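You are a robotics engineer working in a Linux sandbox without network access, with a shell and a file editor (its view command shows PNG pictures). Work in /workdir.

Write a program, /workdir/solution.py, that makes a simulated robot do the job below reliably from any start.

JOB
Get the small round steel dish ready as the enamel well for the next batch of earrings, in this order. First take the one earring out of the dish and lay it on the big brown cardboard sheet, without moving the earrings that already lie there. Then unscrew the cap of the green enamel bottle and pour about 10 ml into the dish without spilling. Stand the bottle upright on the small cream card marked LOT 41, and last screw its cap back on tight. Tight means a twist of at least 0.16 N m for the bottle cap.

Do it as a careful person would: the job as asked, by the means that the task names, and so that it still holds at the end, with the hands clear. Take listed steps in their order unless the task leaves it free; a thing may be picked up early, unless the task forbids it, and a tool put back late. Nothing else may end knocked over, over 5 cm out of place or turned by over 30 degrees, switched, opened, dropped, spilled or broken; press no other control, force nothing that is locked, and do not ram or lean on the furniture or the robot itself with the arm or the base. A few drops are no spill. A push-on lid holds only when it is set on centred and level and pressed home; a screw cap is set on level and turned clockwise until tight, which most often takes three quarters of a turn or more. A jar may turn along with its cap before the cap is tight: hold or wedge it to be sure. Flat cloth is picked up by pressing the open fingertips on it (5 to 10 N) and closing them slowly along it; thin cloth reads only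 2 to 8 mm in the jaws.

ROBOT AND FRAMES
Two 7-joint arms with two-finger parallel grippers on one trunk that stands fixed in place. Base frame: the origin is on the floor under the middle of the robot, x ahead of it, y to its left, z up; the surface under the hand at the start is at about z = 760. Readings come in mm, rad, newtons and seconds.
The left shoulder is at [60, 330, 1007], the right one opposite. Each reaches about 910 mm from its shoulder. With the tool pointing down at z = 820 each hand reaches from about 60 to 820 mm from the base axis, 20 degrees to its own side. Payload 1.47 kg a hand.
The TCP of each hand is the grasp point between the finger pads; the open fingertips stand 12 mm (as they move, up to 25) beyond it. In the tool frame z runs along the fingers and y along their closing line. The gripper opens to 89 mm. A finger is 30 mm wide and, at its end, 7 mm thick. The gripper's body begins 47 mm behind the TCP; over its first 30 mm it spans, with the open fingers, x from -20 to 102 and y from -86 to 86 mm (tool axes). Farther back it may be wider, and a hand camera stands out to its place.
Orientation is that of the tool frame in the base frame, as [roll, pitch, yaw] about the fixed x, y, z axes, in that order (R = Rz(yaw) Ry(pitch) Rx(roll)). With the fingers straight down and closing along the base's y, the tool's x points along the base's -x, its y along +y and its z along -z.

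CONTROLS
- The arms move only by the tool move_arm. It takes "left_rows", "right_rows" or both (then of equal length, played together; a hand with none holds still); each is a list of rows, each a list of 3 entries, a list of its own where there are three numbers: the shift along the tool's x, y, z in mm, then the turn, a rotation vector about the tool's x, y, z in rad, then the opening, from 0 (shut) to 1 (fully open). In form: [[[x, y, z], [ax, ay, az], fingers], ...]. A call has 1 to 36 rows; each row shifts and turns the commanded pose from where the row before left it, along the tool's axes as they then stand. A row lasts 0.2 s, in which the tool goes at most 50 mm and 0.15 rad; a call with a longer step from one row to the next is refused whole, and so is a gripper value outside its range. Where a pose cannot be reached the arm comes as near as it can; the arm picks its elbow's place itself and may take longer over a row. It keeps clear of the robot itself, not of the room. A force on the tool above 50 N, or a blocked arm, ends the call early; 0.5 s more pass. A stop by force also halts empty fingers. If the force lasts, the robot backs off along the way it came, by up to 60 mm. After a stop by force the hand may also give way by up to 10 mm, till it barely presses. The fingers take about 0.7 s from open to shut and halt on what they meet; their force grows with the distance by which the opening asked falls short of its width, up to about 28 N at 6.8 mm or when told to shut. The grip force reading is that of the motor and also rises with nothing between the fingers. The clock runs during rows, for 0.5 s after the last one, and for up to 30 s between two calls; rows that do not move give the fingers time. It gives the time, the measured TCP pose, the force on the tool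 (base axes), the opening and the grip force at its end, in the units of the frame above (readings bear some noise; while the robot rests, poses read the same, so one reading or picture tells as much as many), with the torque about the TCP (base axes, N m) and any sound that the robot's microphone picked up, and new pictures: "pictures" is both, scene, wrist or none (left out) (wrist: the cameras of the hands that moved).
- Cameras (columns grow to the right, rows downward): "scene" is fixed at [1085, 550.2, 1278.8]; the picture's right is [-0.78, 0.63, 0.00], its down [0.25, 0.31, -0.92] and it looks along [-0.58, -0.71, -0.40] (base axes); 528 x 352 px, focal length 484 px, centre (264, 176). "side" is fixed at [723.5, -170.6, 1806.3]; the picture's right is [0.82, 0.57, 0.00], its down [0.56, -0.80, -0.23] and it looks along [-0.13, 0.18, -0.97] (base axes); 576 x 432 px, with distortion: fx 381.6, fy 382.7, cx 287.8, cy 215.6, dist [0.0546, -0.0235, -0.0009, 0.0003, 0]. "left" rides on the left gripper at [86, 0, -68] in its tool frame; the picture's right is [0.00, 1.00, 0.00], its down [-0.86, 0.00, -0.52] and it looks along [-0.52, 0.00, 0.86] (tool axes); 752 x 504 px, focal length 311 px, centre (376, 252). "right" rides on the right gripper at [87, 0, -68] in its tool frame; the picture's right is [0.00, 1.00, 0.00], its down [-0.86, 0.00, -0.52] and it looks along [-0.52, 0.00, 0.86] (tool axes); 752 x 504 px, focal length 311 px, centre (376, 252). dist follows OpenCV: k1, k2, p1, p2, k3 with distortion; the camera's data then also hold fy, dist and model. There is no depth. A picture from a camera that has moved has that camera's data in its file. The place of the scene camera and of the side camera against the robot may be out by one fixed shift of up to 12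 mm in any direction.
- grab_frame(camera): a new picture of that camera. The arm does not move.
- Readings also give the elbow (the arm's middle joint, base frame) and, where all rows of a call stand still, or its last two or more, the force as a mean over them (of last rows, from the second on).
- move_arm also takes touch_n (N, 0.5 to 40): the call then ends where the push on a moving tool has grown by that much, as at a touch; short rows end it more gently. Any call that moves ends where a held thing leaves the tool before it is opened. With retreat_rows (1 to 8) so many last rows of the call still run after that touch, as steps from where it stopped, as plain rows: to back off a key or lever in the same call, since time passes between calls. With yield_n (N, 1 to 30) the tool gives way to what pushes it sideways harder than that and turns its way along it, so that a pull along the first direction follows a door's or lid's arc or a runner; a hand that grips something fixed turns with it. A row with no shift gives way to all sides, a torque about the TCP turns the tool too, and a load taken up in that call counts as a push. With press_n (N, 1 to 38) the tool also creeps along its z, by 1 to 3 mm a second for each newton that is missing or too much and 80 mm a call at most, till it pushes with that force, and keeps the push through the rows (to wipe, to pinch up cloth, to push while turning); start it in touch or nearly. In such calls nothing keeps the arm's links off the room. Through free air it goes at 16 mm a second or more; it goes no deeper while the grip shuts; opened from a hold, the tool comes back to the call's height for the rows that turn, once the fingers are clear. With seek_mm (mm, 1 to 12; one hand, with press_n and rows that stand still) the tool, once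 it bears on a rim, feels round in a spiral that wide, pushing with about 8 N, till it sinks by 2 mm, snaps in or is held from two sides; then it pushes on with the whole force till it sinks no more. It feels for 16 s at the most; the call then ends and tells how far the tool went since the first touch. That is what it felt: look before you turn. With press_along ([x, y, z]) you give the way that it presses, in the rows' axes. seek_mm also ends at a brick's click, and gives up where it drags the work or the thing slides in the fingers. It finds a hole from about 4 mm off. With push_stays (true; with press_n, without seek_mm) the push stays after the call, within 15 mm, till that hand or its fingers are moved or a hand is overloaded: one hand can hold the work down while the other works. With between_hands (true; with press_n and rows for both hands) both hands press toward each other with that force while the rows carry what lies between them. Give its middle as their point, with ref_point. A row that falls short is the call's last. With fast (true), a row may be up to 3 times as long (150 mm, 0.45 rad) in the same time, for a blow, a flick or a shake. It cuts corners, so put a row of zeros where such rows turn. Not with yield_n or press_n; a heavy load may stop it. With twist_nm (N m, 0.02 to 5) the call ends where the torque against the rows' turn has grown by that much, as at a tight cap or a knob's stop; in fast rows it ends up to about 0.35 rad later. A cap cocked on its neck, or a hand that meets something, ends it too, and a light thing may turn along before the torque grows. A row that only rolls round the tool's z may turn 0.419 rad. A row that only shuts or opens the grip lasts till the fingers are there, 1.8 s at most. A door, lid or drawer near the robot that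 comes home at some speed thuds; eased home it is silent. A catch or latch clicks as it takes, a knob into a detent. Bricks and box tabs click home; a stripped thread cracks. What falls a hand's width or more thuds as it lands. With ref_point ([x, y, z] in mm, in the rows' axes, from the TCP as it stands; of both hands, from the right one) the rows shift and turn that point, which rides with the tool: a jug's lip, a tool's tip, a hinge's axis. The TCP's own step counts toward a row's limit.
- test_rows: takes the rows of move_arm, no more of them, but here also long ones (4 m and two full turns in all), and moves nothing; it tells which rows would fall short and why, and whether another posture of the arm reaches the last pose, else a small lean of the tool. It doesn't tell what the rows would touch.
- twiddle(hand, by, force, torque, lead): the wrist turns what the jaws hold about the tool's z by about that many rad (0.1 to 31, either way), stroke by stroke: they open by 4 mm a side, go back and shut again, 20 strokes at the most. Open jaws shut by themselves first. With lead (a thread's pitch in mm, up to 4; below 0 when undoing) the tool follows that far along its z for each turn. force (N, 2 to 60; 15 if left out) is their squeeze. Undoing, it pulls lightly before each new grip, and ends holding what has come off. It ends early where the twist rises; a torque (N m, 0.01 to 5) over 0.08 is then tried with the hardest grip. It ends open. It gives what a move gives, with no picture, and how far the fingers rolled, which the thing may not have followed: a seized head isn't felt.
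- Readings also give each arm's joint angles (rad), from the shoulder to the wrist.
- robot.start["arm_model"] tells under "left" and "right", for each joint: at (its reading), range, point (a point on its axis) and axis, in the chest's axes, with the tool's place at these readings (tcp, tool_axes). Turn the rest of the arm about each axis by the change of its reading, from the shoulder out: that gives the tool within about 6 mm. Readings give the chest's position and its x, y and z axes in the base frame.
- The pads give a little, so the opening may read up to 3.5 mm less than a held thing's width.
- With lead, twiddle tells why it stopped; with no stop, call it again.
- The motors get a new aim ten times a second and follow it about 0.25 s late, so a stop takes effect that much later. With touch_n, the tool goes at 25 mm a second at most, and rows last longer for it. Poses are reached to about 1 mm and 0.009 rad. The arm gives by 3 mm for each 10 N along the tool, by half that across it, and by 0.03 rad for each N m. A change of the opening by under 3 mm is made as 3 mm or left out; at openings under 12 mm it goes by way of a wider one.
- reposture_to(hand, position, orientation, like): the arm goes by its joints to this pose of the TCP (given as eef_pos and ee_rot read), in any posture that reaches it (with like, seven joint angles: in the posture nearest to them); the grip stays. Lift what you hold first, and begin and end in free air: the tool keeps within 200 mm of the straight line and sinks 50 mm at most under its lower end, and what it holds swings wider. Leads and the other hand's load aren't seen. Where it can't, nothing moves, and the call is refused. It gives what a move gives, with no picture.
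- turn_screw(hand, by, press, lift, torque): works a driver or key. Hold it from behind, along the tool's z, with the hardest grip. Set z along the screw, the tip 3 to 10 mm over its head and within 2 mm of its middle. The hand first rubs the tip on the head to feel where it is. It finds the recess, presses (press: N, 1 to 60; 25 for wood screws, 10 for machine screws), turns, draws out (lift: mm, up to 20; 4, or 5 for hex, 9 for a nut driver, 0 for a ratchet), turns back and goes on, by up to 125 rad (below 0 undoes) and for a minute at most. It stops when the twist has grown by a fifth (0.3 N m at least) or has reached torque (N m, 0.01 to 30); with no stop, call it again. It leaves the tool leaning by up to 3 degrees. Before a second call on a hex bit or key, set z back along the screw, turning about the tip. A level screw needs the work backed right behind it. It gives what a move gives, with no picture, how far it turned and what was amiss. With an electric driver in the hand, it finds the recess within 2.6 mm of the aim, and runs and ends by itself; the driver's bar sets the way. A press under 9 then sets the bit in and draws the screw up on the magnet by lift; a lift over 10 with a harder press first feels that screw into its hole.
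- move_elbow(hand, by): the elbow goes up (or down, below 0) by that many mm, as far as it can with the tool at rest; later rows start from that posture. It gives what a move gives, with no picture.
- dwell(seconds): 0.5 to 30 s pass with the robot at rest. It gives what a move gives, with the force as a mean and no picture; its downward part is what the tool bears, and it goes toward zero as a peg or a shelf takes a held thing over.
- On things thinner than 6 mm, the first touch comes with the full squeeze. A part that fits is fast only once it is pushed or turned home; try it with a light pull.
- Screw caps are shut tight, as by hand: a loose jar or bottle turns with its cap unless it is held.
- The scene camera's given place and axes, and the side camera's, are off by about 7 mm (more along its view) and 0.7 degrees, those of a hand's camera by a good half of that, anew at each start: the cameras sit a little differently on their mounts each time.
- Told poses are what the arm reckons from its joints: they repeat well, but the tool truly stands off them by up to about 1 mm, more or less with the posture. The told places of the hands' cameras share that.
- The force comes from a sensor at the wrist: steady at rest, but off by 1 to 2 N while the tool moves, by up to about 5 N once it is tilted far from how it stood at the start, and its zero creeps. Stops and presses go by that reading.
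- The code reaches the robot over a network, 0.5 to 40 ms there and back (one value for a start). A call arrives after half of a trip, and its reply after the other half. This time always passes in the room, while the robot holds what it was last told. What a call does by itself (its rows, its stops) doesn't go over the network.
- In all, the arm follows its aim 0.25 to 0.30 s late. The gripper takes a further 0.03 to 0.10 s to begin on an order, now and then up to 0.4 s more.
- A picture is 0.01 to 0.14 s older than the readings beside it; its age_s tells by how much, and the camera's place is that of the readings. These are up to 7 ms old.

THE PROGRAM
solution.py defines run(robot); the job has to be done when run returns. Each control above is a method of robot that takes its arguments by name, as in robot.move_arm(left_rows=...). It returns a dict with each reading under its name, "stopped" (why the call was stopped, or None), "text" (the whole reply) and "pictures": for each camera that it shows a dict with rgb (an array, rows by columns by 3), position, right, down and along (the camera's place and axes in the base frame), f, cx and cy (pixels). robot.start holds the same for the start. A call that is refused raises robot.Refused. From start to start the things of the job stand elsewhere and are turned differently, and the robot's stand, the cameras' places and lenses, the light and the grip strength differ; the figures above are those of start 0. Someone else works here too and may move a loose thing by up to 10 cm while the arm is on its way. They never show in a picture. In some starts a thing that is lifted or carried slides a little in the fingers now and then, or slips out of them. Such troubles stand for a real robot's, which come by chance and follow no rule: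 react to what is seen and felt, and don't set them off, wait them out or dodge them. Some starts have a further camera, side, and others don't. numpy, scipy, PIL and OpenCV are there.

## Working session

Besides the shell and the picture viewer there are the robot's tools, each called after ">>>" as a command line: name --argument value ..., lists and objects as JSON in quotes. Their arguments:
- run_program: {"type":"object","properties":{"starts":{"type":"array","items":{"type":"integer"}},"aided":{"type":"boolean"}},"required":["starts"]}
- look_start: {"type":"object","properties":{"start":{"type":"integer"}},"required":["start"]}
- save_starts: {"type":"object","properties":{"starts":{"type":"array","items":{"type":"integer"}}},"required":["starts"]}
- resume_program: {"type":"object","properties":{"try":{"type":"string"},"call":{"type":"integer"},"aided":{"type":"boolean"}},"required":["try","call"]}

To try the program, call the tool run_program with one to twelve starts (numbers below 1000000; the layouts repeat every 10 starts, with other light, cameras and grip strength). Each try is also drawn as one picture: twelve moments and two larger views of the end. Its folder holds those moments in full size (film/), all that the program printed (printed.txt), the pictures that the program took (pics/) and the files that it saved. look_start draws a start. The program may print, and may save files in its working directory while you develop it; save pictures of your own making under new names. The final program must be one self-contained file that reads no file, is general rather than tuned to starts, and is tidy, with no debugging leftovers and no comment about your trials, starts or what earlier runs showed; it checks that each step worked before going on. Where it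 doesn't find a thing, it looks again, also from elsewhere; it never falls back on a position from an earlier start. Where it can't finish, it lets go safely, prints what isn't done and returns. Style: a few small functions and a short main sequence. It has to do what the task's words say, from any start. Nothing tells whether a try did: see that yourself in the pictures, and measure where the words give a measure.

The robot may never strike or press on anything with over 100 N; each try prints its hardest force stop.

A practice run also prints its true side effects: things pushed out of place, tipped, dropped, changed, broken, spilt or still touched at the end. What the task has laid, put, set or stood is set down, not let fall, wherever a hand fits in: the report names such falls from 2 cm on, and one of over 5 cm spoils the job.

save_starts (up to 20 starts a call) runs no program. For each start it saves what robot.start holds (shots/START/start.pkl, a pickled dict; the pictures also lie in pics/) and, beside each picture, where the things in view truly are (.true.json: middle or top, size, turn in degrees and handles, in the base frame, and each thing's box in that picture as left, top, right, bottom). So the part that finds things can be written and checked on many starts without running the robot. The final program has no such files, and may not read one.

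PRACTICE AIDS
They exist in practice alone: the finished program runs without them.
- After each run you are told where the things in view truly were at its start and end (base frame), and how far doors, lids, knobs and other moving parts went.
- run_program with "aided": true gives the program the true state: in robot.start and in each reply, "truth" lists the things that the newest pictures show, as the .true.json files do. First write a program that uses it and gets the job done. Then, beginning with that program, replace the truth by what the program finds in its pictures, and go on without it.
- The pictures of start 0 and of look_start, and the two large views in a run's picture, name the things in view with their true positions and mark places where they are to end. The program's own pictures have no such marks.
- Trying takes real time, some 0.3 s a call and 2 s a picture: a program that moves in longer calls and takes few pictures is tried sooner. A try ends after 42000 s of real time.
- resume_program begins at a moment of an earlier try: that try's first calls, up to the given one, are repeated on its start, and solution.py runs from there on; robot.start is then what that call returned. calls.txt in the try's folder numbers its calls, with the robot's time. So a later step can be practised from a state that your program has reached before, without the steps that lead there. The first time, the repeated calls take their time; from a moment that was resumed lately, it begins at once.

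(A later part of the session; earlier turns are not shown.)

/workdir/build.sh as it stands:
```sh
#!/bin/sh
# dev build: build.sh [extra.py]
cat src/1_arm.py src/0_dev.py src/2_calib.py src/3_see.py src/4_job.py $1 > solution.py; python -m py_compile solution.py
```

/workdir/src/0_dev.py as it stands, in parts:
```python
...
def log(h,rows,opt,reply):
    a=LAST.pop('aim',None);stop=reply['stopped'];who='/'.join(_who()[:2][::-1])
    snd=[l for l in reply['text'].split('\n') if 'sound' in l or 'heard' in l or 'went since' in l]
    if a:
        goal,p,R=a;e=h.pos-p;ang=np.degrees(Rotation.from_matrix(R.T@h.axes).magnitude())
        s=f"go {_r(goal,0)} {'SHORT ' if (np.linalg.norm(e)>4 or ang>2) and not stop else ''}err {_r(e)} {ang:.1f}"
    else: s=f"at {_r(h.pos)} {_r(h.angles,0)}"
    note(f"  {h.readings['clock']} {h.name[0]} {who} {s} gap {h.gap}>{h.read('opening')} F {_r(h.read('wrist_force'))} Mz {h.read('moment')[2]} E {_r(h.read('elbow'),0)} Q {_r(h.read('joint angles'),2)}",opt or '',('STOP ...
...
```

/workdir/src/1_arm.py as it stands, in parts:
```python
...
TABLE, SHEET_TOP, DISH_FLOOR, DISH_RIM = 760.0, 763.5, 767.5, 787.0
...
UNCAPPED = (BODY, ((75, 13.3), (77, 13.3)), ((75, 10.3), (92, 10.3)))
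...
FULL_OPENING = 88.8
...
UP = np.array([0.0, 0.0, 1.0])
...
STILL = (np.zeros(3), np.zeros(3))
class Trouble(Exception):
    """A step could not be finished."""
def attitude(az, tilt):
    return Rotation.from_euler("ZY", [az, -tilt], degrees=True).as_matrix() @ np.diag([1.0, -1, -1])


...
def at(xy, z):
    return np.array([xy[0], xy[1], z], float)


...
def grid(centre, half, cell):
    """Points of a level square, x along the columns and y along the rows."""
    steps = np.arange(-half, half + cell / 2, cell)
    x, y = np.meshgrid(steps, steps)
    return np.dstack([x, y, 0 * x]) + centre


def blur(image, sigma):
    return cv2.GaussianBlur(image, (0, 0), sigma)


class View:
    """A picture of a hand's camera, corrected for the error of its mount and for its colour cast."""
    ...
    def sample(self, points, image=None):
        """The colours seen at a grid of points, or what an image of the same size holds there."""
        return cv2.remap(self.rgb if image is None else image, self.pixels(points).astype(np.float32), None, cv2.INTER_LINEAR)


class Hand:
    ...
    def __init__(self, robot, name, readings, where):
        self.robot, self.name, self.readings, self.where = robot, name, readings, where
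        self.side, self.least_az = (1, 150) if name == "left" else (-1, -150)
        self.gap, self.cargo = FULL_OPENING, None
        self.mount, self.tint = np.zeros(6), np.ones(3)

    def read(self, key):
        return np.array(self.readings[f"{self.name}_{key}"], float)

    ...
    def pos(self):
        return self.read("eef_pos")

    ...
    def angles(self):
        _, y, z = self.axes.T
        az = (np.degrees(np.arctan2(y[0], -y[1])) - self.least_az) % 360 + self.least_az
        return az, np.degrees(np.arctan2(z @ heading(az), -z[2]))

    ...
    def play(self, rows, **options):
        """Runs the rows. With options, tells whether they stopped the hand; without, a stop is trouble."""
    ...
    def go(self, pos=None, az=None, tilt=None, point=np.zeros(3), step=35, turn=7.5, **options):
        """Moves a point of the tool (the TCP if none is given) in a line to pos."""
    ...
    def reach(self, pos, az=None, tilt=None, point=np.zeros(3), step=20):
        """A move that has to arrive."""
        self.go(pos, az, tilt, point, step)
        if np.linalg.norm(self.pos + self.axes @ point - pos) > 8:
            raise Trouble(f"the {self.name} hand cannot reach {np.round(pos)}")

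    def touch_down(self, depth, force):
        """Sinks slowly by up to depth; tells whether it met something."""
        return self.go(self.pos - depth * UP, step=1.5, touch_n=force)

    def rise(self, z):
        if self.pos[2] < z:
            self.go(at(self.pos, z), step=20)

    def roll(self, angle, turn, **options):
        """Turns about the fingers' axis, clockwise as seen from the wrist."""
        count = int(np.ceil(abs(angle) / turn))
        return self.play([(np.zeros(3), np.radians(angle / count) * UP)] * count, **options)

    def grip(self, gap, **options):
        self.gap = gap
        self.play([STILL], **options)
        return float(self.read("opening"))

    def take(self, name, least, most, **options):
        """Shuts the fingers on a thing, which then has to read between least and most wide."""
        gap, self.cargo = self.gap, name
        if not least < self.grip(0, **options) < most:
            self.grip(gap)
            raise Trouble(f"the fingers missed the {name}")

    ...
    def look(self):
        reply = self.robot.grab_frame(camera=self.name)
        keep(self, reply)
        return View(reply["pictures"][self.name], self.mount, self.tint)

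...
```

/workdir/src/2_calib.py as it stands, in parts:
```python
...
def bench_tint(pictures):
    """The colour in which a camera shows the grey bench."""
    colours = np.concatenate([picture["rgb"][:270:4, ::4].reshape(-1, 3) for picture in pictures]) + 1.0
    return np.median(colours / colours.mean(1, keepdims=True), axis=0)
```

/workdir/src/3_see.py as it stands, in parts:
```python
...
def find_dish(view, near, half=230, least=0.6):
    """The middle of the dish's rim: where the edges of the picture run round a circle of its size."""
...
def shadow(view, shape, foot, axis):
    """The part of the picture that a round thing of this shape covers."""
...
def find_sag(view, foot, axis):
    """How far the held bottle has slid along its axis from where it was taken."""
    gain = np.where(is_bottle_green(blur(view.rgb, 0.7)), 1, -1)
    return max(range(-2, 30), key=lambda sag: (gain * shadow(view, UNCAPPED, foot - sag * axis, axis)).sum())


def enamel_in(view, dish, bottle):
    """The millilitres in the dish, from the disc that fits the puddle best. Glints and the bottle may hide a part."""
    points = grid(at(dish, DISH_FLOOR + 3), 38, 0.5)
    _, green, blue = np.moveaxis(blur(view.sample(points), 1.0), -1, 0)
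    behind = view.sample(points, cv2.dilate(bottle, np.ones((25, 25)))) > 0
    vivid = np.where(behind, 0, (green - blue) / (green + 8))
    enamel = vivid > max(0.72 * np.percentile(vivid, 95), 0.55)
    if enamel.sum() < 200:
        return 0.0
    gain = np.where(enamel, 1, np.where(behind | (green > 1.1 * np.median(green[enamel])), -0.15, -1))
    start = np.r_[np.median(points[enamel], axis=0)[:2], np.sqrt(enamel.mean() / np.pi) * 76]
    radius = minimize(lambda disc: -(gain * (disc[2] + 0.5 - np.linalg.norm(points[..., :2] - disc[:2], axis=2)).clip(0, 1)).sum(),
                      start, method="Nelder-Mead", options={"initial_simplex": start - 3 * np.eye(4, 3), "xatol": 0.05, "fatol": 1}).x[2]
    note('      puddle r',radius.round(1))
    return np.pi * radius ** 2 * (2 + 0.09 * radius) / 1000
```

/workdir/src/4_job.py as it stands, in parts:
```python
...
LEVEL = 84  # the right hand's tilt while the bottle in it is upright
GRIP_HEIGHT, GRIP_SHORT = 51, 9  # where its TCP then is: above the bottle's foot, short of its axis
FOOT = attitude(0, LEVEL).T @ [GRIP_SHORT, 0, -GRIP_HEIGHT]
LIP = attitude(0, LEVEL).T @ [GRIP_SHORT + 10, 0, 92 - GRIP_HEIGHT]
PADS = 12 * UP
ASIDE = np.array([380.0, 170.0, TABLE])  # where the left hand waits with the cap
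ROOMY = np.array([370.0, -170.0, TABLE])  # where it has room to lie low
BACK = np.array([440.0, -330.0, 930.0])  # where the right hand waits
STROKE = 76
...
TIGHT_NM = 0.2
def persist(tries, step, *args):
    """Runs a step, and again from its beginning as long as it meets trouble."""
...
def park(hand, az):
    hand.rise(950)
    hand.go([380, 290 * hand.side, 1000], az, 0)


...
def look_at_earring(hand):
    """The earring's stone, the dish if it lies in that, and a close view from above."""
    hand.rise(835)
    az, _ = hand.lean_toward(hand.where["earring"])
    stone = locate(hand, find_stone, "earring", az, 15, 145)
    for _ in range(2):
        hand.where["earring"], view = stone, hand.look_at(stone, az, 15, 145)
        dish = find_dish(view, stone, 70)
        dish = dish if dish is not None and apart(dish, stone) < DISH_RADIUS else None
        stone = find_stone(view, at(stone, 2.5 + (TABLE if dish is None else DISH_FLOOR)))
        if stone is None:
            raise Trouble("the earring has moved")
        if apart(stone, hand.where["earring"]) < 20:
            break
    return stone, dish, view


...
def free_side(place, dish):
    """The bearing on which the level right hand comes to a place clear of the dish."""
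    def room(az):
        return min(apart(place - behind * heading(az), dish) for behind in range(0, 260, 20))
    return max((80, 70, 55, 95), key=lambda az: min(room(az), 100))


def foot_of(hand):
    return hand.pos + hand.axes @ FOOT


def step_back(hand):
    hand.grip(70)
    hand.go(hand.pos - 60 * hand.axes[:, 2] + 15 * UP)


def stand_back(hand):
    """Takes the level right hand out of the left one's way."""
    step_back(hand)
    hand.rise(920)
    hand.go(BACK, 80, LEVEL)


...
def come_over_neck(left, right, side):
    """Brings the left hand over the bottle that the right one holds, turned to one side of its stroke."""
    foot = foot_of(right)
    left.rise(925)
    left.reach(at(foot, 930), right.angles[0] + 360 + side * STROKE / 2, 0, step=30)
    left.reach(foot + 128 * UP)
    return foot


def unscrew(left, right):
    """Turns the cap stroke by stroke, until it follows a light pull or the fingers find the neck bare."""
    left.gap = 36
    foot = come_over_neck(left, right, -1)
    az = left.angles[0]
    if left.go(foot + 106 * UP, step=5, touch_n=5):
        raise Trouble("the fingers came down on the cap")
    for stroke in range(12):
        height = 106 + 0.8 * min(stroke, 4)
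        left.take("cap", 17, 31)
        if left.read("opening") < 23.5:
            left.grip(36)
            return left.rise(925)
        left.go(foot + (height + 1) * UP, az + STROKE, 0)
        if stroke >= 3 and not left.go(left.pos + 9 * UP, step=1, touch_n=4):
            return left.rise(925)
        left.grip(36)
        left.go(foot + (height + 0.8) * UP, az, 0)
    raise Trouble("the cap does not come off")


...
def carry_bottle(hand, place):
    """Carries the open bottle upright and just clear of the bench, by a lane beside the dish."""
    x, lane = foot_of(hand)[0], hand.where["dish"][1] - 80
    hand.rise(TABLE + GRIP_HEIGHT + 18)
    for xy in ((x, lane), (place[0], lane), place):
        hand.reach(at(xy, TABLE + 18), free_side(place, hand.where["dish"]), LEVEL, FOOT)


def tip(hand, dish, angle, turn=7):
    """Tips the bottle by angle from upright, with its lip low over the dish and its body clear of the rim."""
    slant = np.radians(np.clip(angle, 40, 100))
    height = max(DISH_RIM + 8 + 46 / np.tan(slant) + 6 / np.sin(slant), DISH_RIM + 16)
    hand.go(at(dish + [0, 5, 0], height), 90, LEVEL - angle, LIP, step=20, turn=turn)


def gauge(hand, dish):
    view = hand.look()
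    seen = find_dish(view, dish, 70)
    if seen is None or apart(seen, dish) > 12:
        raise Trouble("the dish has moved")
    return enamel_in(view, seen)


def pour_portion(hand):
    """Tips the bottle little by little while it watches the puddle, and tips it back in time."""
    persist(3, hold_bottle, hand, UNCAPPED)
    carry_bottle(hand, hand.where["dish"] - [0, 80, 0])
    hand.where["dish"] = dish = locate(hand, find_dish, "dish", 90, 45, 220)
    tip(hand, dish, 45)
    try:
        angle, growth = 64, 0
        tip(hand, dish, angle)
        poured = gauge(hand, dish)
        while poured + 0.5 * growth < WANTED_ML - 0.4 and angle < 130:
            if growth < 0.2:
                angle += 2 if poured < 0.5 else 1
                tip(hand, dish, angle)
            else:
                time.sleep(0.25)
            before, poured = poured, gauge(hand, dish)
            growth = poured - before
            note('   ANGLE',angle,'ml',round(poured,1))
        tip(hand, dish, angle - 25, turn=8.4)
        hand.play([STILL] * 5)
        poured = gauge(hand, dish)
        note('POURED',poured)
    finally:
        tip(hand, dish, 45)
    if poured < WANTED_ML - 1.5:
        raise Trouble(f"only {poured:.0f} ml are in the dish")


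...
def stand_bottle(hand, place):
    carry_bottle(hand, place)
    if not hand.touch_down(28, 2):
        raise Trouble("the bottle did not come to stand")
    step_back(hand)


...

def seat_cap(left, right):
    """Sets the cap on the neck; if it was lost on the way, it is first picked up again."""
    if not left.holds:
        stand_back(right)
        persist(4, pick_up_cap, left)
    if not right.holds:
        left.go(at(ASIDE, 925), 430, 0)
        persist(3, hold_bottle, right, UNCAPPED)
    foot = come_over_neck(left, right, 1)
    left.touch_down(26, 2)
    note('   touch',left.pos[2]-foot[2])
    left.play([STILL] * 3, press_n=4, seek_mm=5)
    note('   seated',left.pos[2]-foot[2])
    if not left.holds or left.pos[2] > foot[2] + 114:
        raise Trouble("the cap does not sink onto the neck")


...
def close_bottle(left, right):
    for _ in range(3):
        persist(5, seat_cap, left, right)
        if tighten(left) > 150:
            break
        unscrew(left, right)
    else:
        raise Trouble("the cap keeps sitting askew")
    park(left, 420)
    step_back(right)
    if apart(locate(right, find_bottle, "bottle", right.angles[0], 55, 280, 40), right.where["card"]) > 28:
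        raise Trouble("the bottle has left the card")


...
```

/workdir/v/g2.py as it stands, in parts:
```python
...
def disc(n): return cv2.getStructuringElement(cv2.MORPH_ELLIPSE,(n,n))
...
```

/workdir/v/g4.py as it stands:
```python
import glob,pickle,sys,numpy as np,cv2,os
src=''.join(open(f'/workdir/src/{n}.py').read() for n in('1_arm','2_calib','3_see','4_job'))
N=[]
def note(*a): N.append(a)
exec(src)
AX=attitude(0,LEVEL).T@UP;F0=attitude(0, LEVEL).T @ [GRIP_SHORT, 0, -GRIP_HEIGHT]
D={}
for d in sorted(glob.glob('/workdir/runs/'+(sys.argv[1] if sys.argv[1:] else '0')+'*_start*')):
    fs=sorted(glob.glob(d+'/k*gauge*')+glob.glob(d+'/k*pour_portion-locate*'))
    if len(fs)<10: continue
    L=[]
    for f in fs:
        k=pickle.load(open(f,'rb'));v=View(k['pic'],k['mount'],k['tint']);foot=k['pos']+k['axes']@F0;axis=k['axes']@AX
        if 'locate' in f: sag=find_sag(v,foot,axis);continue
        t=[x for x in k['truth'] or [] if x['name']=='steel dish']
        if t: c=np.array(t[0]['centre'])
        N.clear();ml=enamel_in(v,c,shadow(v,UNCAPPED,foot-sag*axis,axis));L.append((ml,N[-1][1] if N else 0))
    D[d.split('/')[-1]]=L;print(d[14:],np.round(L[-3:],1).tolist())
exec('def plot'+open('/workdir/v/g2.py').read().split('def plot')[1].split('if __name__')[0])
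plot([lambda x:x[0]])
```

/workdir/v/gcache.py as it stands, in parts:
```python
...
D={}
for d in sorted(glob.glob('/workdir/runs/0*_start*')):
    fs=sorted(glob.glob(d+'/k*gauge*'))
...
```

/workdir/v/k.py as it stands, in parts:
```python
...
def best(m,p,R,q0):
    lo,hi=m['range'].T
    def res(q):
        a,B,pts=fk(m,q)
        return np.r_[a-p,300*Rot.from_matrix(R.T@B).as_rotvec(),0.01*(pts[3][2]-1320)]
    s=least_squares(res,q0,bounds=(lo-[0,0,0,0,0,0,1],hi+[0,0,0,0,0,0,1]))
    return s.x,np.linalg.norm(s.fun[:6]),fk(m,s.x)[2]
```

View /workdir/v/m.png

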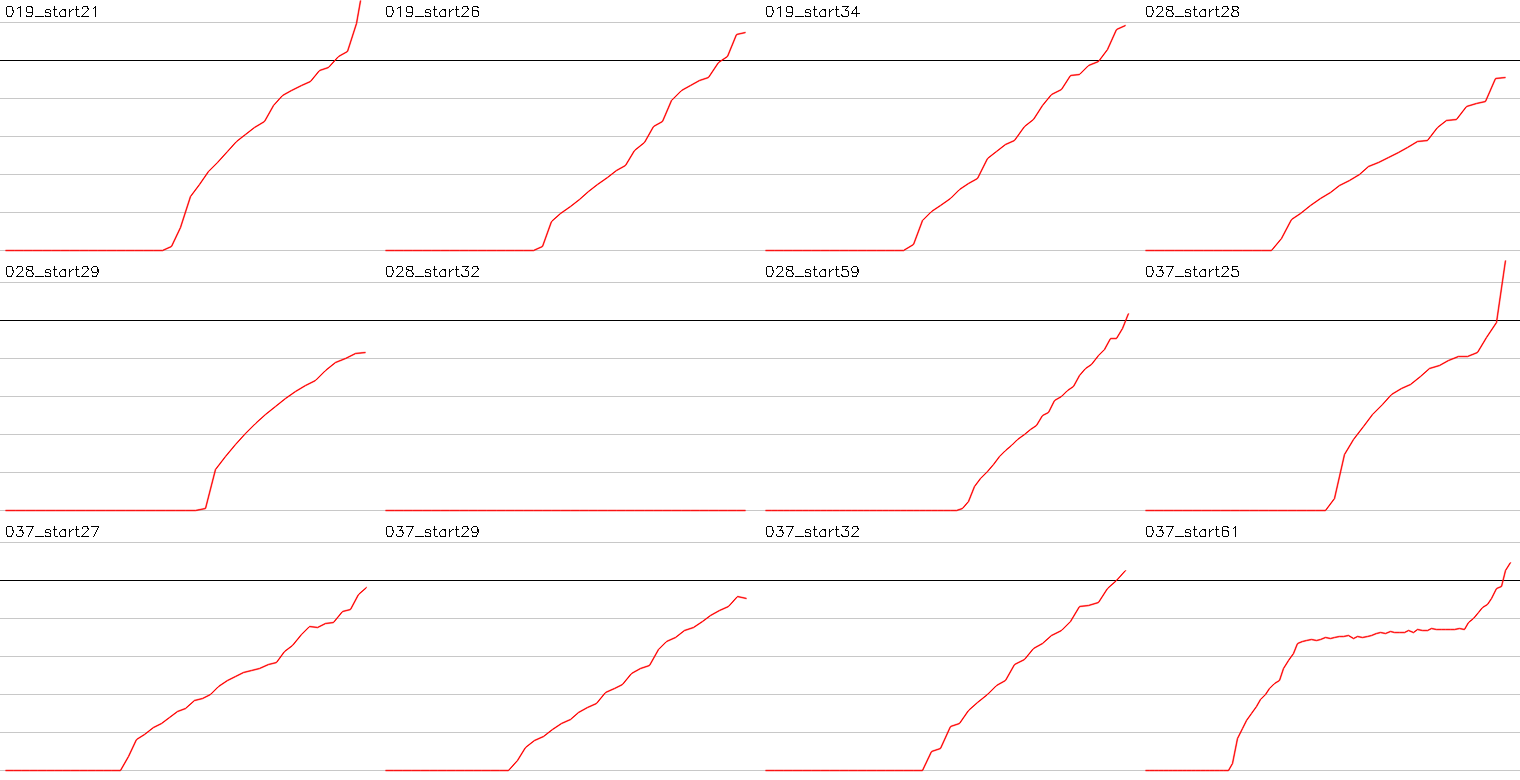

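```bash
cd /workdir; python - <<'E'
p='src/3_see.py';s=open(p).read()
s=s.replace("enamel = vivid > max(0.72 * np.percentile(vivid, 95), 0.55)","enamel = cv2.morphologyEx(np.uint8(vivid > max(0.75 * np.percentile(vivid, 95), 0.55)), cv2.MORPH_OPEN, np.ones((7, 7))) > 0")
open(p,'w').write(s)
E
python v/g4.py; cat > v/g5.py <<'E'
exec(open('/workdir/v/g4.py').read().split("D={}")[0])
k0=pickle.load(open('/workdir/runs/010_start0/k013_v1L1.pkl','rb'));print(k0.keys())
for f in sorted(glob.glob('/workdir/runs/010_start0/k*v[124]*')):
    if 'flow' in f or 'L2' in f: continue
    k=pickle.load(open(f,'rb'));v=View(k['pic'],np.zeros(6),bench_tint([pickle.load(open('/workdir/runs/010_start0/k001_open.pkl','rb'))['pic']]))
    t=[x for x in k['truth'] or [] if x['name']=='steel dish'][0];c=find_dish(v,np.array(t['centre']),70,0)
    N.clear();b=shadow(v,UNCAPPED,k['pos']+k['axes']@F0,k['axes']@AX)*('L1' not in f);print(f[-16:],round(enamel_in(v,c,b),1),N[-1:])
E
python v/g5.py
```

```text
019_start21 [[10.1, 27.0], [11.1, 27.9], [11.5, 28.4]]
019_start26 [[8.9, 25.6], [9.2, 26.0], [11.0, 27.9]]
019_start34 [[10.0, 26.9], [11.0, 27.9], [11.5, 28.4]]
028_start28 [[7.5, 24.0], [8.4, 25.1], [8.7, 25.5]]
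028_start29 [[7.7, 24.2], [8.0, 24.5], [8.1, 24.7]]
028_start32 [[0.0, 0.0], [0.0, 0.0], [0.0, 0.0]]
028_start59 [[8.8, 25.5], [9.2, 26.0], [9.9, 26.8]]
037_start25 [[8.4, 25.1], [9.2, 26.0], [10.5, 27.4]]
037_start27 [[7.7, 24.2], [8.3, 24.9], [9.3, 26.1]]
037_start29 [[8.3, 24.9], [8.7, 25.4], [8.8, 25.5]]
037_start32 [[9.1, 25.8], [9.6, 26.4], [10.1, 27.0]]
037_start61 [[9.2, 26.0], [10.0, 26.9], [10.6, 27.5]]
dict_keys(['pic', 'truth', 'pos', 'axes', 'mount', 'hand', 'opening', 'clock'])
k010_v1rest0.pkl 5.4 [('      puddle r', np.float64(21.0))]
k011_v1rest1.pkl 5.4 [('      puddle r', np.float64(21.0))]
k012_v1rest2.pkl 5.4 [('      puddle r', np.float64(21.0))]
t0/k013_v1L1.pkl 6.5 [('      puddle r', np.float64(22.6))]
0/k015_v1pre.pkl 5.6 [('      puddle r', np.float64(21.4))]
k020_v2rest0.pkl 9.7 [('      puddle r', np.float64(26.5))]
k021_v2rest1.pkl 9.7 [('      puddle r', np.float64(26.5))]
k022_v2rest2.pkl 9.7 [('      puddle r', np.float64(26.5))]
t0/k023_v2L1.pkl 10.8 [('      puddle r', np.float64(27.7))]
0/k025_v2pre.pkl 9.9 [('      puddle r', np.float64(26.7))]
k042_v4rest0.pkl 16.2 [('      puddle r', np.float64(32.4))]
k043_v4rest1.pkl 16.5 [('      puddle r', np.float64(32.6))]
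k044_v4rest2.pkl 16.3 [('      puddle r', np.float64(32.4))]
t0/k045_v4L1.pkl 18.4 [('      puddle r', np.float64(34.0))]
```

```bash
cd /workdir; cat > v/g6.py <<'E'
import glob,pickle,sys,numpy as np,cv2,os
src=''.join(open(f'/workdir/src/{n}.py').read() for n in('1_arm','2_calib','3_see','4_job'))
N=[]
def note(*a): N.append(a)
exec(src)
AX=attitude(0,LEVEL).T@UP;F0=attitude(0, LEVEL).T @ [GRIP_SHORT, 0, -GRIP_HEIGHT]
S=open('/workdir/src/3_see.py').read();S=S[S.index('def enamel_in'):]
V=[(0.72,1),(0.72,9),(0.68,9),(0.68,13),(0.64,13),(0.6,17)];Fs=[]
for t,o in V:
    exec(S.replace('0.75 *',f'{t} *').replace('(7, 7)',f'({o},{o})').replace('0.55','0.5'));Fs.append(enamel_in)
print(V)
for d in sorted(glob.glob('/workdir/runs/0*_start*')):
    fs=sorted(glob.glob(d+'/k*gauge*'))
    if len(fs)<10 or '028_start32' in d: continue
    L=[]
    for f in sorted(glob.glob(d+'/k*pour_portion-locate*'))[:1]+fs[-3:]:
        k=pickle.load(open(f,'rb'));v=View(k['pic'],k['mount'],k['tint']);foot=k['pos']+k['axes']@F0;axis=k['axes']@AX
        if 'locate' in f: sag=find_sag(v,foot,axis);continue
        t=[x for x in k['truth'] or [] if x['name']=='steel dish']
        if t: c=np.array(t[0]['centre'])
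        r=[]
        for F in Fs: N.clear();F(v,c,shadow(v,UNCAPPED,foot-sag*axis,axis));r.append(N[-1][1])
        L.append(r)
    print(d[14:],' | '.join(' '.join(f'{x:.1f}' for x in r) for r in np.array(L).T))
E
python v/g6.py
```

```text
[(0.72, 1), (0.72, 9), (0.68, 9), (0.68, 13), (0.64, 13), (0.6, 17)]
019_start21 27.3 28.7 31.2 | 26.9 27.8 28.4 | 27.0 28.0 28.5 | 26.8 27.5 28.3 | 27.1 27.9 28.4 | 27.0 28.0 27.9
019_start26 27.1 28.2 28.2 | 26.0 27.3 27.6 | 26.4 27.9 27.7 | 26.2 27.7 18.5 | 26.5 27.9 16.2 | 26.6 28.1 15.2
019_start34 27.4 28.4 28.7 | 27.0 28.0 28.4 | 27.3 28.3 28.6 | 27.1 28.3 28.5 | 27.4 28.4 28.7 | 27.5 28.7 28.5
028_start28 24.4 25.8 25.9 | 24.0 25.2 25.5 | 24.2 25.4 25.5 | 24.2 25.2 25.4 | 24.3 25.5 25.3 | 24.3 25.7 25.0
028_start29 24.6 24.9 24.9 | 24.3 24.7 24.6 | 24.4 25.0 24.8 | 24.3 24.9 24.4 | 24.5 25.1 24.6 | 24.5 25.3 24.5
028_start59 25.8 26.4 27.2 | 25.7 26.1 26.8 | 25.9 26.4 27.0 | 25.8 26.2 26.6 | 25.9 26.4 26.8 | 25.9 26.5 26.8
037_start25 25.8 26.7 29.9 | 25.2 26.2 27.5 | 25.7 26.4 27.6 | 25.5 26.3 27.3 | 25.8 26.7 27.3 | 26.0 26.5 27.0
037_start27 25.1 26.0 26.4 | 24.4 25.2 26.1 | 24.8 25.7 26.2 | 24.7 25.4 26.0 | 24.9 25.7 25.9 | 25.0 25.8 25.7
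037_start29 25.3 25.9 25.8 | 25.1 25.8 25.7 | 25.3 26.0 25.9 | 25.2 26.0 25.9 | 25.4 26.1 26.0 | 25.3 26.2 26.0
037_start32 26.3 27.2 27.4 | 26.0 26.7 27.1 | 26.4 27.1 27.3 | 26.0 26.9 27.1 | 26.4 27.2 27.3 | 26.4 27.2 27.3
037_start61 26.3 27.3 28.3 | 26.0 26.9 27.7 | 26.0 27.0 27.7 | 25.9 26.9 27.3 | 26.1 27.3 27.7 | 26.2 27.3 27.2
```

```bash
cd /workdir; python - <<'E'
p='src/3_see.py';s=open(p).read()
a=s.index('def enamel_in')
s=s[:a]+'''def enamel_in(view, dish, bottle):
    """The millilitres in the dish, from the disc that fits the puddle best. Glints and the bottle may hide a part."""
    points = grid(at(dish, DISH_FLOOR + 3), 38, 0.5)
    _, green, blue = np.moveaxis(blur(view.sample(points), 1.0), -1, 0)
    hidden = view.sample(points, cv2.dilate(bottle, np.ones((25, 25)))) > 0
    purity = np.where(hidden, 0, (green - blue) / (green + 8))
    vivid = purity > max(0.68 * np.percentile(purity, 95), 0.5)
    puddle = cv2.morphologyEx(vivid.astype(np.uint8), cv2.MORPH_OPEN, np.ones((9, 9))) > 0
    if puddle.sum() < 200:
        return 0.0
    gain = np.where(puddle, 1, np.where(hidden | vivid | (green > 1.1 * np.median(green[puddle])), -0.15, -1))

    def misfit(disc):
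        return -(gain * (disc[2] + 0.5 - np.linalg.norm(points[..., :2] - disc[:2], axis=2)).clip(0, 1)).sum()

    start = np.r_[points[puddle].mean(0)[:2], np.sqrt(puddle.sum() / np.pi) / 2]
    radius = minimize(misfit, start, method="Nelder-Mead", options={"initial_simplex": start + 3 * np.eye(4, 3), "xatol": 0.05, "fatol": 1}).x[2]
    note('      puddle r',radius.round(1))
    depth = 3.2 + 0.05 * radius
    return np.pi * radius ** 2 * depth / 1000
'''
open(p,'w').write(s)

p='src/1_arm.py';s=open(p).read()
s=s.replace("        self.gap, self.cargo = FULL_OPENING, None\n","        self.gap, self.cargo, self.sag = FULL_OPENING, None, 0\n")
s=s.replace("        gap, self.cargo = self.gap, name\n","        gap, self.cargo, self.sag = self.gap, name, 0\n")
open(p,'w').write(s)

p='src/4_job.py';s=open(p).read()
def rep(a,b):
    global s
    assert s.count(a)==1,(s.count(a),a)
    s=s.replace(a,b)
rep('''PADS = 12 * UP
''','''AXIS = attitude(0, LEVEL).T @ UP
PADS = 12 * UP
''')
rep('''ROOMY = np.array([370.0, -170.0, TABLE])  # where it has room to lie low''','''ROOMY = np.array([370.0, -170.0, TABLE])  # where the left hand has room to stand a fallen thing up''')
rep("dish = find_dish(view, stone, 70)","dish = find_dish(view, stone, 70, 0.4)")
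rep('''def foot_of(hand):
    return hand.pos + hand.axes @ FOOT
''','''def foot_of(hand):
    return hand.pos + hand.axes @ (FOOT - hand.sag * AXIS)


def see_sag(hand):
    hand.sag = find_sag(hand.look(), hand.pos + hand.axes @ FOOT, hand.axes @ AXIS)
    note('   SAG',hand.sag)
''')
rep('''    left.reach(at(foot, 930), right.angles[0] + 360 + side * STROKE / 2, 0, step=30)
    left.reach(foot + 128 * UP)
    return foot

''','''    left.reach(at(foot, 930), right.angles[0] + 360 + side * STROKE / 2, 0, step=30)
    left.reach(foot + 134 * UP)
    return foot


def resists_pull(left):
    return left.go(left.pos + 9 * UP, step=1, touch_n=4)

''')
rep("        if stroke >= 3 and not left.go(left.pos + 9 * UP, step=1, touch_n=4):","        if stroke >= 3 and not resists_pull(left):")
rep('''    x, lane = foot_of(hand)[0], hand.where["dish"][1] - 80
    hand.rise(TABLE + GRIP_HEIGHT + 18)
    for xy in ((x, lane), (place[0], lane), place):
        hand.reach(at(xy, TABLE + 18), free_side(place, hand.where["dish"]), LEVEL, FOOT)
''','''    x, lane = foot_of(hand)[0], hand.where["dish"][1] - 80
    hand.rise(TABLE + GRIP_HEIGHT + 18)
    for xy in ((x, lane), (place[0], lane), place):
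        see_sag(hand)
        hand.reach(at(xy, TABLE + 18), free_side(place, hand.where["dish"]), LEVEL, FOOT - hand.sag * AXIS)
''')
rep("90, LEVEL - angle, LIP, step=20, turn=turn)","90, LEVEL - angle, LIP - hand.sag * AXIS, step=20, turn=turn)")
rep('''    seen = find_dish(view, dish, 70)
''','''    seen = find_dish(view, dish, 70, 0.4)
''')
rep("    return enamel_in(view, seen)","    return enamel_in(view, seen, shadow(view, UNCAPPED, foot_of(hand), hand.axes @ AXIS))")
rep('''    tip(hand, dish, 45)
    try:
''','''    see_sag(hand)
    tip(hand, dish, 45)
    try:
''')
a=s.index('def seat_cap');b=s.index('    park(left, 420)')
s=s[:a]+'''def start_cap(left, right):
    """Sets the cap on the neck and turns it till the thread holds it; a lost cap is first picked up again."""
    if not left.holds:
        stand_back(right)
        persist(4, pick_up_cap, left)
    if not right.holds:
        left.go(at(ASIDE, 925), 430, 0)
        persist(3, hold_bottle, right, UNCAPPED)
    foot = come_over_neck(left, right, 1)
    left.touch_down(32, 2)
    note('   touch',left.pos[2]-foot[2])
    if not left.holds:
        raise Trouble("the cap slipped")
    left.play([STILL] * 3, press_n=4, seek_mm=5)
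    note('   seated',left.pos[2]-foot[2])
    left.roll(STROKE, 10, press_n=3, twist_nm=TIGHT_NM)
    if not resists_pull(left):
        raise Trouble("the thread does not take the cap")


def tighten(left, right):
    """Turns the started cap stroke by stroke until it is tight; tells how far that was."""
    az, turned = right.angles[0] + 360 + STROKE / 2, 0
    for _ in range(12):
        left.grip(36)
        left.go(at(left.pos, foot_of(right)[2] + 108), az, 0)
        left.take("cap", 23.5, 31)
        idle = left.read("moment")[2]
        left.roll(STROKE, 10, press_n=3, twist_nm=TIGHT_NM + 0.05)
        turned += az - left.angles[0]
        twist = idle - left.read("moment")[2]
        note('   turned',turned,'twist',twist,'z',left.pos[2]-foot_of(right)[2])
        if twist >= TIGHT_NM:
            left.grip(36)
            return turned
    raise Trouble("the cap does not get tight")


def screw_on(left, right):
    persist(5, start_cap, left, right)
    if tighten(left, right) < STROKE:
        unscrew(left, right)
        raise Trouble("the cap sat askew")


def close_bottle(left, right):
    persist(2, screw_on, left, right)
'''+s[b:]
rep('''    left.gap = 36
    foot = come_over_neck(left, right, -1)
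''','''    left.gap = 36
    foot = come_over_neck(left, right, -1)
''')
open(p,'w').write(s)
E
python v/g4.py; ./build.sh
```

```text
019_start21 [[10.7, 27.3], [12.0, 28.7], [12.1, 28.8]]
019_start26 [[10.3, 26.8], [11.6, 28.3], [11.5, 28.2]]
019_start34 [[10.9, 27.6], [11.9, 28.6], [12.0, 28.7]]
028_start28 [[8.2, 24.4], [9.4, 25.8], [9.3, 25.7]]
028_start29 [[8.4, 24.6], [8.8, 25.1], [8.7, 24.9]]
028_start32 [[0.0, 0.0], [0.0, 0.0], [0.0, 0.0]]
028_start59 [[9.6, 26.0], [9.9, 26.4], [10.6, 27.2]]
037_start25 [[9.5, 26.0], [10.1, 26.7], [11.6, 28.3]]
037_start27 [[8.7, 25.0], [9.6, 26.1], [9.8, 26.3]]
037_start29 [[9.1, 25.4], [9.6, 26.1], [9.5, 25.9]]
037_start32 [[10.1, 26.7], [10.6, 27.2], [10.8, 27.5]]
037_start61 [[9.9, 26.4], [10.9, 27.6], [11.2, 27.9]]
```

```bash
cd /workdir; sed -i 's/    if not hand.touch_down(28, 2):/    if not hand.touch_down(40, 2):/' src/4_job.py; ./build.sh
```

```text
(no output)
```

>>> run_program --starts '[29,32,61,70,73]' --aided true

```text
start 29: the program ran to its end; ended at 251 s after 223 calls; force stops 0; side effects: none; picture: runs/038_start29/film.png
truly, at the start (base frame, mm): green earring middle [590.0, -11.0, 769.0], turned 90.0 degrees; cardboard sheet middle [758.0, -134.0, 762.0], turned 90.0 degrees; green enamel bottle middle [677.0, 252.0, 806.0], turned 153.0 degrees; steel dish middle [590.0, -10.0, 774.0], turned 90.0 degrees; lot card middle [511.0, 104.0, 760.0], turned 76.0 degrees; bottle cap middle [515.0, 380.0, 852.0], turned 90.0 degrees; bottle cap middle [570.0, 325.0, 852.0], turned 90.0 degrees; black enamel bottle middle [515.0, 380.0, 808.0], turned 90.0 degrees; yellow enamel bottle middle [570.0, 325.0, 808.0], turned 90.0 degrees; bottle cap middle [575.0,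 435.0, 852.0], turned 90.0 degrees; bottle cap middle [677.0, 252.0, 848.0], turned 152.0 degrees; spray button middle [685.0, 136.0, 861.0], slid to -0.0 (shut 0.0, open 5.0); bottle cap middle [510.0, 500.0, 864.0], turned -90.0 degrees; white enamel bottle middle [575.0, 435.0, 808.0], turned 90.0 degrees; thinner spray bottle middle [685.0, 136.0, 805.0], turned 30.0 degrees; hardener bottle middle [510.0, 500.0, 814.0], turned -90.0 degrees
truly, at the end (base frame, mm): green earring middle [704.0, -63.0, 765.0], turned 123.0 degrees; cardboard sheet middle [758.0, -134.0, 762.0], turned 90.0 degrees; green enamel bottle middle [513.0, 103.0, 807.0], turned 144.0 degrees; steel dish middle [592.0, -3.0, 774.0], turned 93.0 degrees; lot card middle [511.0, 104.0, 760.0], turned 76.0 degrees; bottle cap middle [513.0, 103.0, 849.0], turned 179.0 degrees; bottle cap middle [515.0, 380.0, 852.0], turned 90.0 degrees; bottle cap middle [570.0, 325.0, 852.0], turned 90.0 degrees; black enamel bottle middle [515.0, 380.0, 808.0], turned 90.0 degrees; yellow enamel bottle middle [570.0, 325.0, 808.0], turned 90.0 degrees; bottle cap middle [510.0, 500.0, 864.0], turned -90.0 degrees; bottle cap middle [575.0, 435.0, 852.0], turned 90.0 degrees; spray button middle [685.0, 136.0, 861.0], slid to -0.0 (shut 0.0, open 5.0); red earring middle [713.0, 25.0, 772.0], turned -55.0 degrees; red earring middle [712.0, 16.0, 768.0], turned -22.0 degrees; red earring middle [713.0, 15.0, 762.0], turned -101.0 degrees
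truly, parts that move: spray button slides from 0 (shut) to 5 (open) mm: -0 at the start, -0 to -0 on the way, -0 at the end
Done.

start 32: the program ran to its end; ended at 242 s after 210 calls; force stops 0; side effects: green earring was let fall 3 cm into its place; picture: runs/038_start32/film.png
truly, at the start (base frame, mm): cardboard sheet middle [758.0, -183.0, 762.0], turned 90.0 degrees; green enamel bottle middle [802.0, 65.0, 806.0], turned -55.0 degrees; steel dish middle [590.0, -60.0, 774.0], turned 90.0 degrees; lot card middle [483.0, -7.0, 760.0], turned 8.0 degrees; bottle cap middle [515.0, 330.0, 852.0], turned 90.0 degrees; bottle cap middle [570.0, 275.0, 852.0], turned 90.0 degrees; black enamel bottle middle [515.0, 330.0, 808.0], turned 90.0 degrees; yellow enamel bottle middle [570.0, 275.0, 808.0], turned 90.0 degrees; bottle cap middle [575.0, 385.0, 852.0], turned 90.0 degrees; bottle cap middle [510.0, 450.0, 864.0], turned -90.0 degrees; cigarette butt middle [575.0, -440.0, 767.0], turned -20.0 degrees; spray button middle [685.0, 87.0, 861.0], slid to -0.0 (shut 0.0, open 5.0); lump of char middle [602.0, -445.0, 767.0], turned 90.0 degrees; white enamel bottle middle [575.0, 385.0, 808.0], turned 90.0 degrees
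truly, at the end (base frame, mm): green earring middle [671.0, -74.0, 765.0], turned -135.0 degrees; cardboard sheet middle [758.0, -183.0, 762.0], turned 90.0 degrees; green enamel bottle middle [482.0, -5.0, 807.0], turned -55.0 degrees; steel dish middle [590.0, -56.0, 774.0], turned 90.0 degrees; lot card middle [483.0, -7.0, 760.0], turned 8.0 degrees; bottle cap middle [482.0, -5.0, 849.0], turned -18.0 degrees; bottle cap middle [515.0, 330.0, 852.0], turned 90.0 degrees; bottle cap middle [570.0, 275.0, 852.0], turned 90.0 degrees; black enamel bottle middle [515.0, 330.0, 808.0], turned 90.0 degrees; bottle cap middle [510.0, 450.0, 864.0], turned -90.0 degrees; bottle cap middle [575.0, 385.0, 852.0], turned 90.0 degrees; yellow enamel bottle middle [570.0, 275.0, 808.0], turned 90.0 degrees; hardener bottle middle [510.0, 450.0, 814.0], turned -90.0 degrees; white enamel bottle middle [575.0, 385.0, 808.0], turned 90.0 degrees; red earring middle [713.0, -34.0, 762.0], turned -101.0 degrees; red earring middle [712.0, -33.0, 768.0], turned -22.0 degrees
truly, parts that move: spray button slides from 0 (shut) to 5 (open) mm: -0 at the start, -0 to -0 on the way, -0 at the end
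Done.

start 61: the program ran to its end; ended at 244 s after 214 calls; force stops 0; side effects: none; picture: runs/038_start61/film.png
truly, at the start (base frame, mm): green earring middle [640.0, -60.0, 769.0], turned 90.0 degrees; cardboard sheet middle [808.0, -183.0, 762.0], turned 90.0 degrees; green enamel bottle middle [718.0, 210.0, 806.0], turned 7.0 degrees; steel dish middle [640.0, -60.0, 774.0], turned 90.0 degrees; lot card middle [532.0, 69.0, 760.0], turned -114.0 degrees; bottle cap middle [565.0, 330.0, 852.0], turned 90.0 degrees; bottle cap middle [620.0, 275.0, 852.0], turned 90.0 degrees; black enamel bottle middle [565.0, 330.0, 808.0], turned 90.0 degrees; yellow enamel bottle middle [620.0, 275.0, 808.0], turned 90.0 degrees; bottle cap middle [560.0, 450.0, 864.0], turned -90.0 degrees; bottle cap middle [625.0, 385.0, 852.0], turned 90.0 degrees; bottle cap middle [718.0, 210.0, 848.0], turned 7.0 degrees; white enamel bottle middle [625.0, 385.0, 808.0], turned 90.0 degrees; hardener bottle middle [560.0, 450.0, 814.0], turned -90.0 degrees; spray button middle [735.0, 87.0, 861.0], slid to -0.0 (shut 0.0, open 5.0); thinner spray bottle middle [735.0, 87.0, 805.0], turned 30.0 degrees
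truly, at the end (base frame, mm): green earring middle [746.0, -103.0, 765.0], turned 141.0 degrees; cardboard sheet middle [808.0, -183.0, 762.0], turned 90.0 degrees; green enamel bottle middle [531.0, 72.0, 807.0], turned 5.0 degrees; steel dish middle [642.0, -51.0, 774.0], turned 90.0 degrees; lot card middle [532.0, 70.0, 760.0], turned -114.0 degrees; bottle cap middle [531.0, 72.0, 849.0], turned 45.0 degrees; bottle cap middle [565.0, 330.0, 852.0], turned 90.0 degrees; black enamel bottle middle [565.0, 330.0, 808.0], turned 90.0 degrees; bottle cap middle [560.0, 450.0, 864.0], turned -90.0 degrees; bottle cap middle [620.0, 275.0, 852.0], turned 90.0 degrees; spray button middle [735.0, 87.0, 861.0], slid to -0.0 (shut 0.0, open 5.0); red earring middle [763.0, -24.0, 772.0], turned -55.0 degrees; bottle cap middle [625.0, 385.0, 852.0], turned 90.0 degrees; red earring middle [762.0, -33.0, 768.0], turned -22.0 degrees; thinner spray bottle middle [735.0, 87.0, 805.0], turned 30.0 degrees; red earring middle [763.0, -34.0, 762.0], turned -101.0 degrees
truly, parts that move: spray button slides from 0 (shut) to 5 (open) mm: -0 at the start, -0 to -0 on the way, -0 at the end
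Done.

start 70: the program ran to its end; ended at 252 s after 217 calls; force stops 0; side effects: none; picture: runs/038_start70/film.png
truly, at the start (base frame, mm): green earring middle [590.0, -61.0, 769.0], turned 90.0 degrees; cardboard sheet middle [758.0, -184.0, 762.0], turned 90.0 degrees; green enamel bottle middle [639.0, 145.0, 806.0], turned -72.0 degrees; steel dish middle [590.0, -60.0, 774.0], turned 90.0 degrees; lot card middle [480.0, 20.0, 760.0], turned 90.0 degrees; bottle cap middle [515.0, 330.0, 852.0], turned 90.0 degrees; bottle cap middle [570.0, 275.0, 852.0], turned 90.0 degrees; bottle cap middle [639.0, 145.0, 848.0], turned -72.0 degrees; black enamel bottle middle [515.0, 330.0, 808.0], turned 90.0 degrees; yellow enamel bottle middle [570.0, 275.0, 808.0], turned 90.0 degrees; bottle cap middle [575.0, 385.0, 852.0], turned 90.0 degrees; spray button middle [685.0, 86.0, 861.0], slid to -0.0 (shut 0.0, open 5.0); bottle cap middle [510.0, 450.0, 864.0], turned -90.0 degrees; white enamel bottle middle [575.0, 385.0, 808.0], turned 90.0 degrees
truly, at the end (base frame, mm): green earring middle [702.0, -102.0, 765.0], turned 118.0 degrees; cardboard sheet middle [758.0, -183.0, 762.0], turned 90.0 degrees; green enamel bottle middle [479.0, 22.0, 807.0], turned -76.0 degrees; steel dish middle [592.0, -56.0, 774.0], turned 92.0 degrees; lot card middle [480.0, 20.0, 760.0], turned 90.0 degrees; bottle cap middle [479.0, 22.0, 849.0], turned -31.0 degrees; bottle cap middle [515.0, 330.0, 852.0], turned 90.0 degrees; bottle cap middle [570.0, 275.0, 852.0], turned 90.0 degrees; black enamel bottle middle [515.0, 330.0, 808.0], turned 90.0 degrees; bottle cap middle [510.0, 450.0, 864.0], turned -90.0 degrees; bottle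 cap middle [575.0, 385.0, 852.0], turned 90.0 degrees; yellow enamel bottle middle [570.0, 275.0, 808.0], turned 90.0 degrees; hardener bottle middle [510.0, 450.0, 814.0], turned -90.0 degrees; white enamel bottle middle [575.0, 385.0, 808.0], turned 90.0 degrees; red earring middle [713.0, -25.0, 772.0], turned -55.0 degrees; red earring middle [712.0, -34.0, 768.0], turned -22.0 degrees
truly, parts that move: spray button slides from 0 (shut) to 5 (open) mm: -0 at the start, -0 to -0 on the way, -0 at the end
Done.

start 73: the program ran to its end; ended at 243 s after 217 calls; force stops 0; side effects: none; picture: runs/038_start73/film.png
truly, at the start (base frame, mm): green earring middle [640.0, -111.0, 769.0], turned 90.0 degrees; cardboard sheet middle [808.0, -234.0, 762.0], turned 90.0 degrees; green enamel bottle middle [875.0, 190.0, 806.0], turned -125.0 degrees; steel dish middle [640.0, -110.0, 774.0], turned 90.0 degrees; lot card middle [530.0, -30.0, 760.0], turned 90.0 degrees; bottle cap middle [565.0, 280.0, 852.0], turned 90.0 degrees; bottle cap middle [620.0, 225.0, 852.0], turned 90.0 degrees; black enamel bottle middle [565.0, 280.0, 808.0], turned 90.0 degrees; yellow enamel bottle middle [620.0, 225.0, 808.0], turned 90.0 degrees; bottle cap middle [625.0, 335.0, 852.0], turned 90.0 degrees; bottle cap middle [560.0, 400.0, 864.0], turned -90.0 degrees; white enamel bottle middle [625.0, 335.0, 808.0], turned 90.0 degrees; hardener bottle middle [560.0, 400.0, 814.0], turned -90.0 degrees; spray button middle [735.0, 36.0, 861.0], slid to -0.0 (shut 0.0, open 5.0); thinner spray bottle middle [735.0, 36.0, 805.0], turned 30.0 degrees; mixing cup middle [735.0, 270.0, 786.0], turned 90.0 degrees
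truly, at the end (base frame, mm): green earring middle [753.0, -161.0, 765.0], turned 113.0 degrees; cardboard sheet middle [808.0, -233.0, 762.0], turned 90.0 degrees; green enamel bottle middle [528.0, -30.0, 807.0], turned -124.0 degrees; steel dish middle [642.0, -105.0, 774.0], turned 90.0 degrees; lot card middle [530.0, -30.0, 760.0], turned 90.0 degrees; bottle cap middle [528.0, -30.0, 849.0], turned -85.0 degrees; bottle cap middle [565.0, 280.0, 852.0], turned 90.0 degrees; bottle cap middle [560.0, 400.0, 864.0], turned -90.0 degrees; black enamel bottle middle [565.0, 280.0, 808.0], turned 90.0 degrees; hardener bottle middle [560.0, 400.0, 814.0], turned -90.0 degrees; bottle cap middle [620.0, 225.0, 852.0], turned 90.0 degrees; bottle cap middle [625.0, 335.0, 852.0], turned 90.0 degrees; red earring middle [763.0, -75.0, 772.0], turned -55.0 degrees; red earring middle [762.0, -84.0, 768.0], turned -22.0 degrees; red earring middle [763.0, -85.0, 762.0], turned -101.0 degrees; red earring middle [765.0, -76.0, 769.0], turned -87.0 degrees
truly, parts that move: spray button slides from 0 (shut) to 5 (open) mm: -0 at the start, -0 to -0 on the way, -0 at the end; blanks drawer slides from 0 (shut) to 85 (open) mm: -0 at the start, -0 to -0 on the way, -0 at the end; red drawer slides from 0 (shut) to 85 (open) mm: 0 at the start, 0 to 0 on the way, 0 at the end
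Done.
```

```bash
cd /workdir; cat > sm.sh <<'E'
#!/bin/sh
for d in runs/$1_start*; do echo "== $d"; grep -E "TROUBLE|POURED|turned|touch [0-9]|seated|SAG|passed its limit" $d/log.txt | sed -E 's/([0-9]\.[0-9]{2})[0-9]+/\1/g;s/; the commanded.*//;s/ +/ /g' | cut -c1-110 | tr '\n' ';' | sed 's/; SAG/,/g'; echo; grep SHORT $d/log.txt | grep -v "pinch_earring/rise\|touch_down" | cut -c1-130; done
E
chmod +x sm.sh; ./sm.sh 038
```

```text
== runs/038_start29
 SAG 2, 2, 5, 6;POURED 9.63, 5, 6, 5; touch 118.01; seated 109.61; turned 76.30 twist -0.02 z 106.91; turned 152.20 twist -0.05 z 107.50; turned 188.17 twist 0.3 z 107.62;
== runs/038_start32
!! TROUBLE carry_earring stopped in row 5 (right hand): the held thing left the tool, 1, 1, 0, 0;POURED 10.80, 1, 1, 2; touch 113.90; seated 105.50; turned 75.60 twist 0.01 z 107.44; turned 151.90 twist -0.02 z 106.88; turned 187.51 twist 0.27 z 107.57;
== runs/038_start61
 SAG 0, 1, 2, 3;POURED 9.57, 4, 5, 5; touch 118.57; seated 110.27; turned 75.89 twist -0.02 z 107.25; turned 151.91 twist 0.01 z 106.45; turned 187.41 twist 0.29 z 107.43;
== runs/038_start70
 SAG 0, 0, 0, 0;POURED 10.46, 0, 1, 1; touch 107.20; seated 107.30; turned 76.24 twist 0.02 z 107.39; turned 151.85 twist -0.03 z 107.72; turned 187.76 twist 0.3 z 107.78;
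== runs/038_start73
 SAG 0, 0, 0, 0;POURED 10.38, 0, 0, 0; touch 117.76; seated 109.46; turned 75.62 twist 0.0 z 107.30; turned 151.81 twist 0.0 z 107.17; turned 188.41 twist 0.27 z 107.57;
```

```bash
cd /workdir; cp -r src old/src_ctx6b
```

```text
(no output)
```

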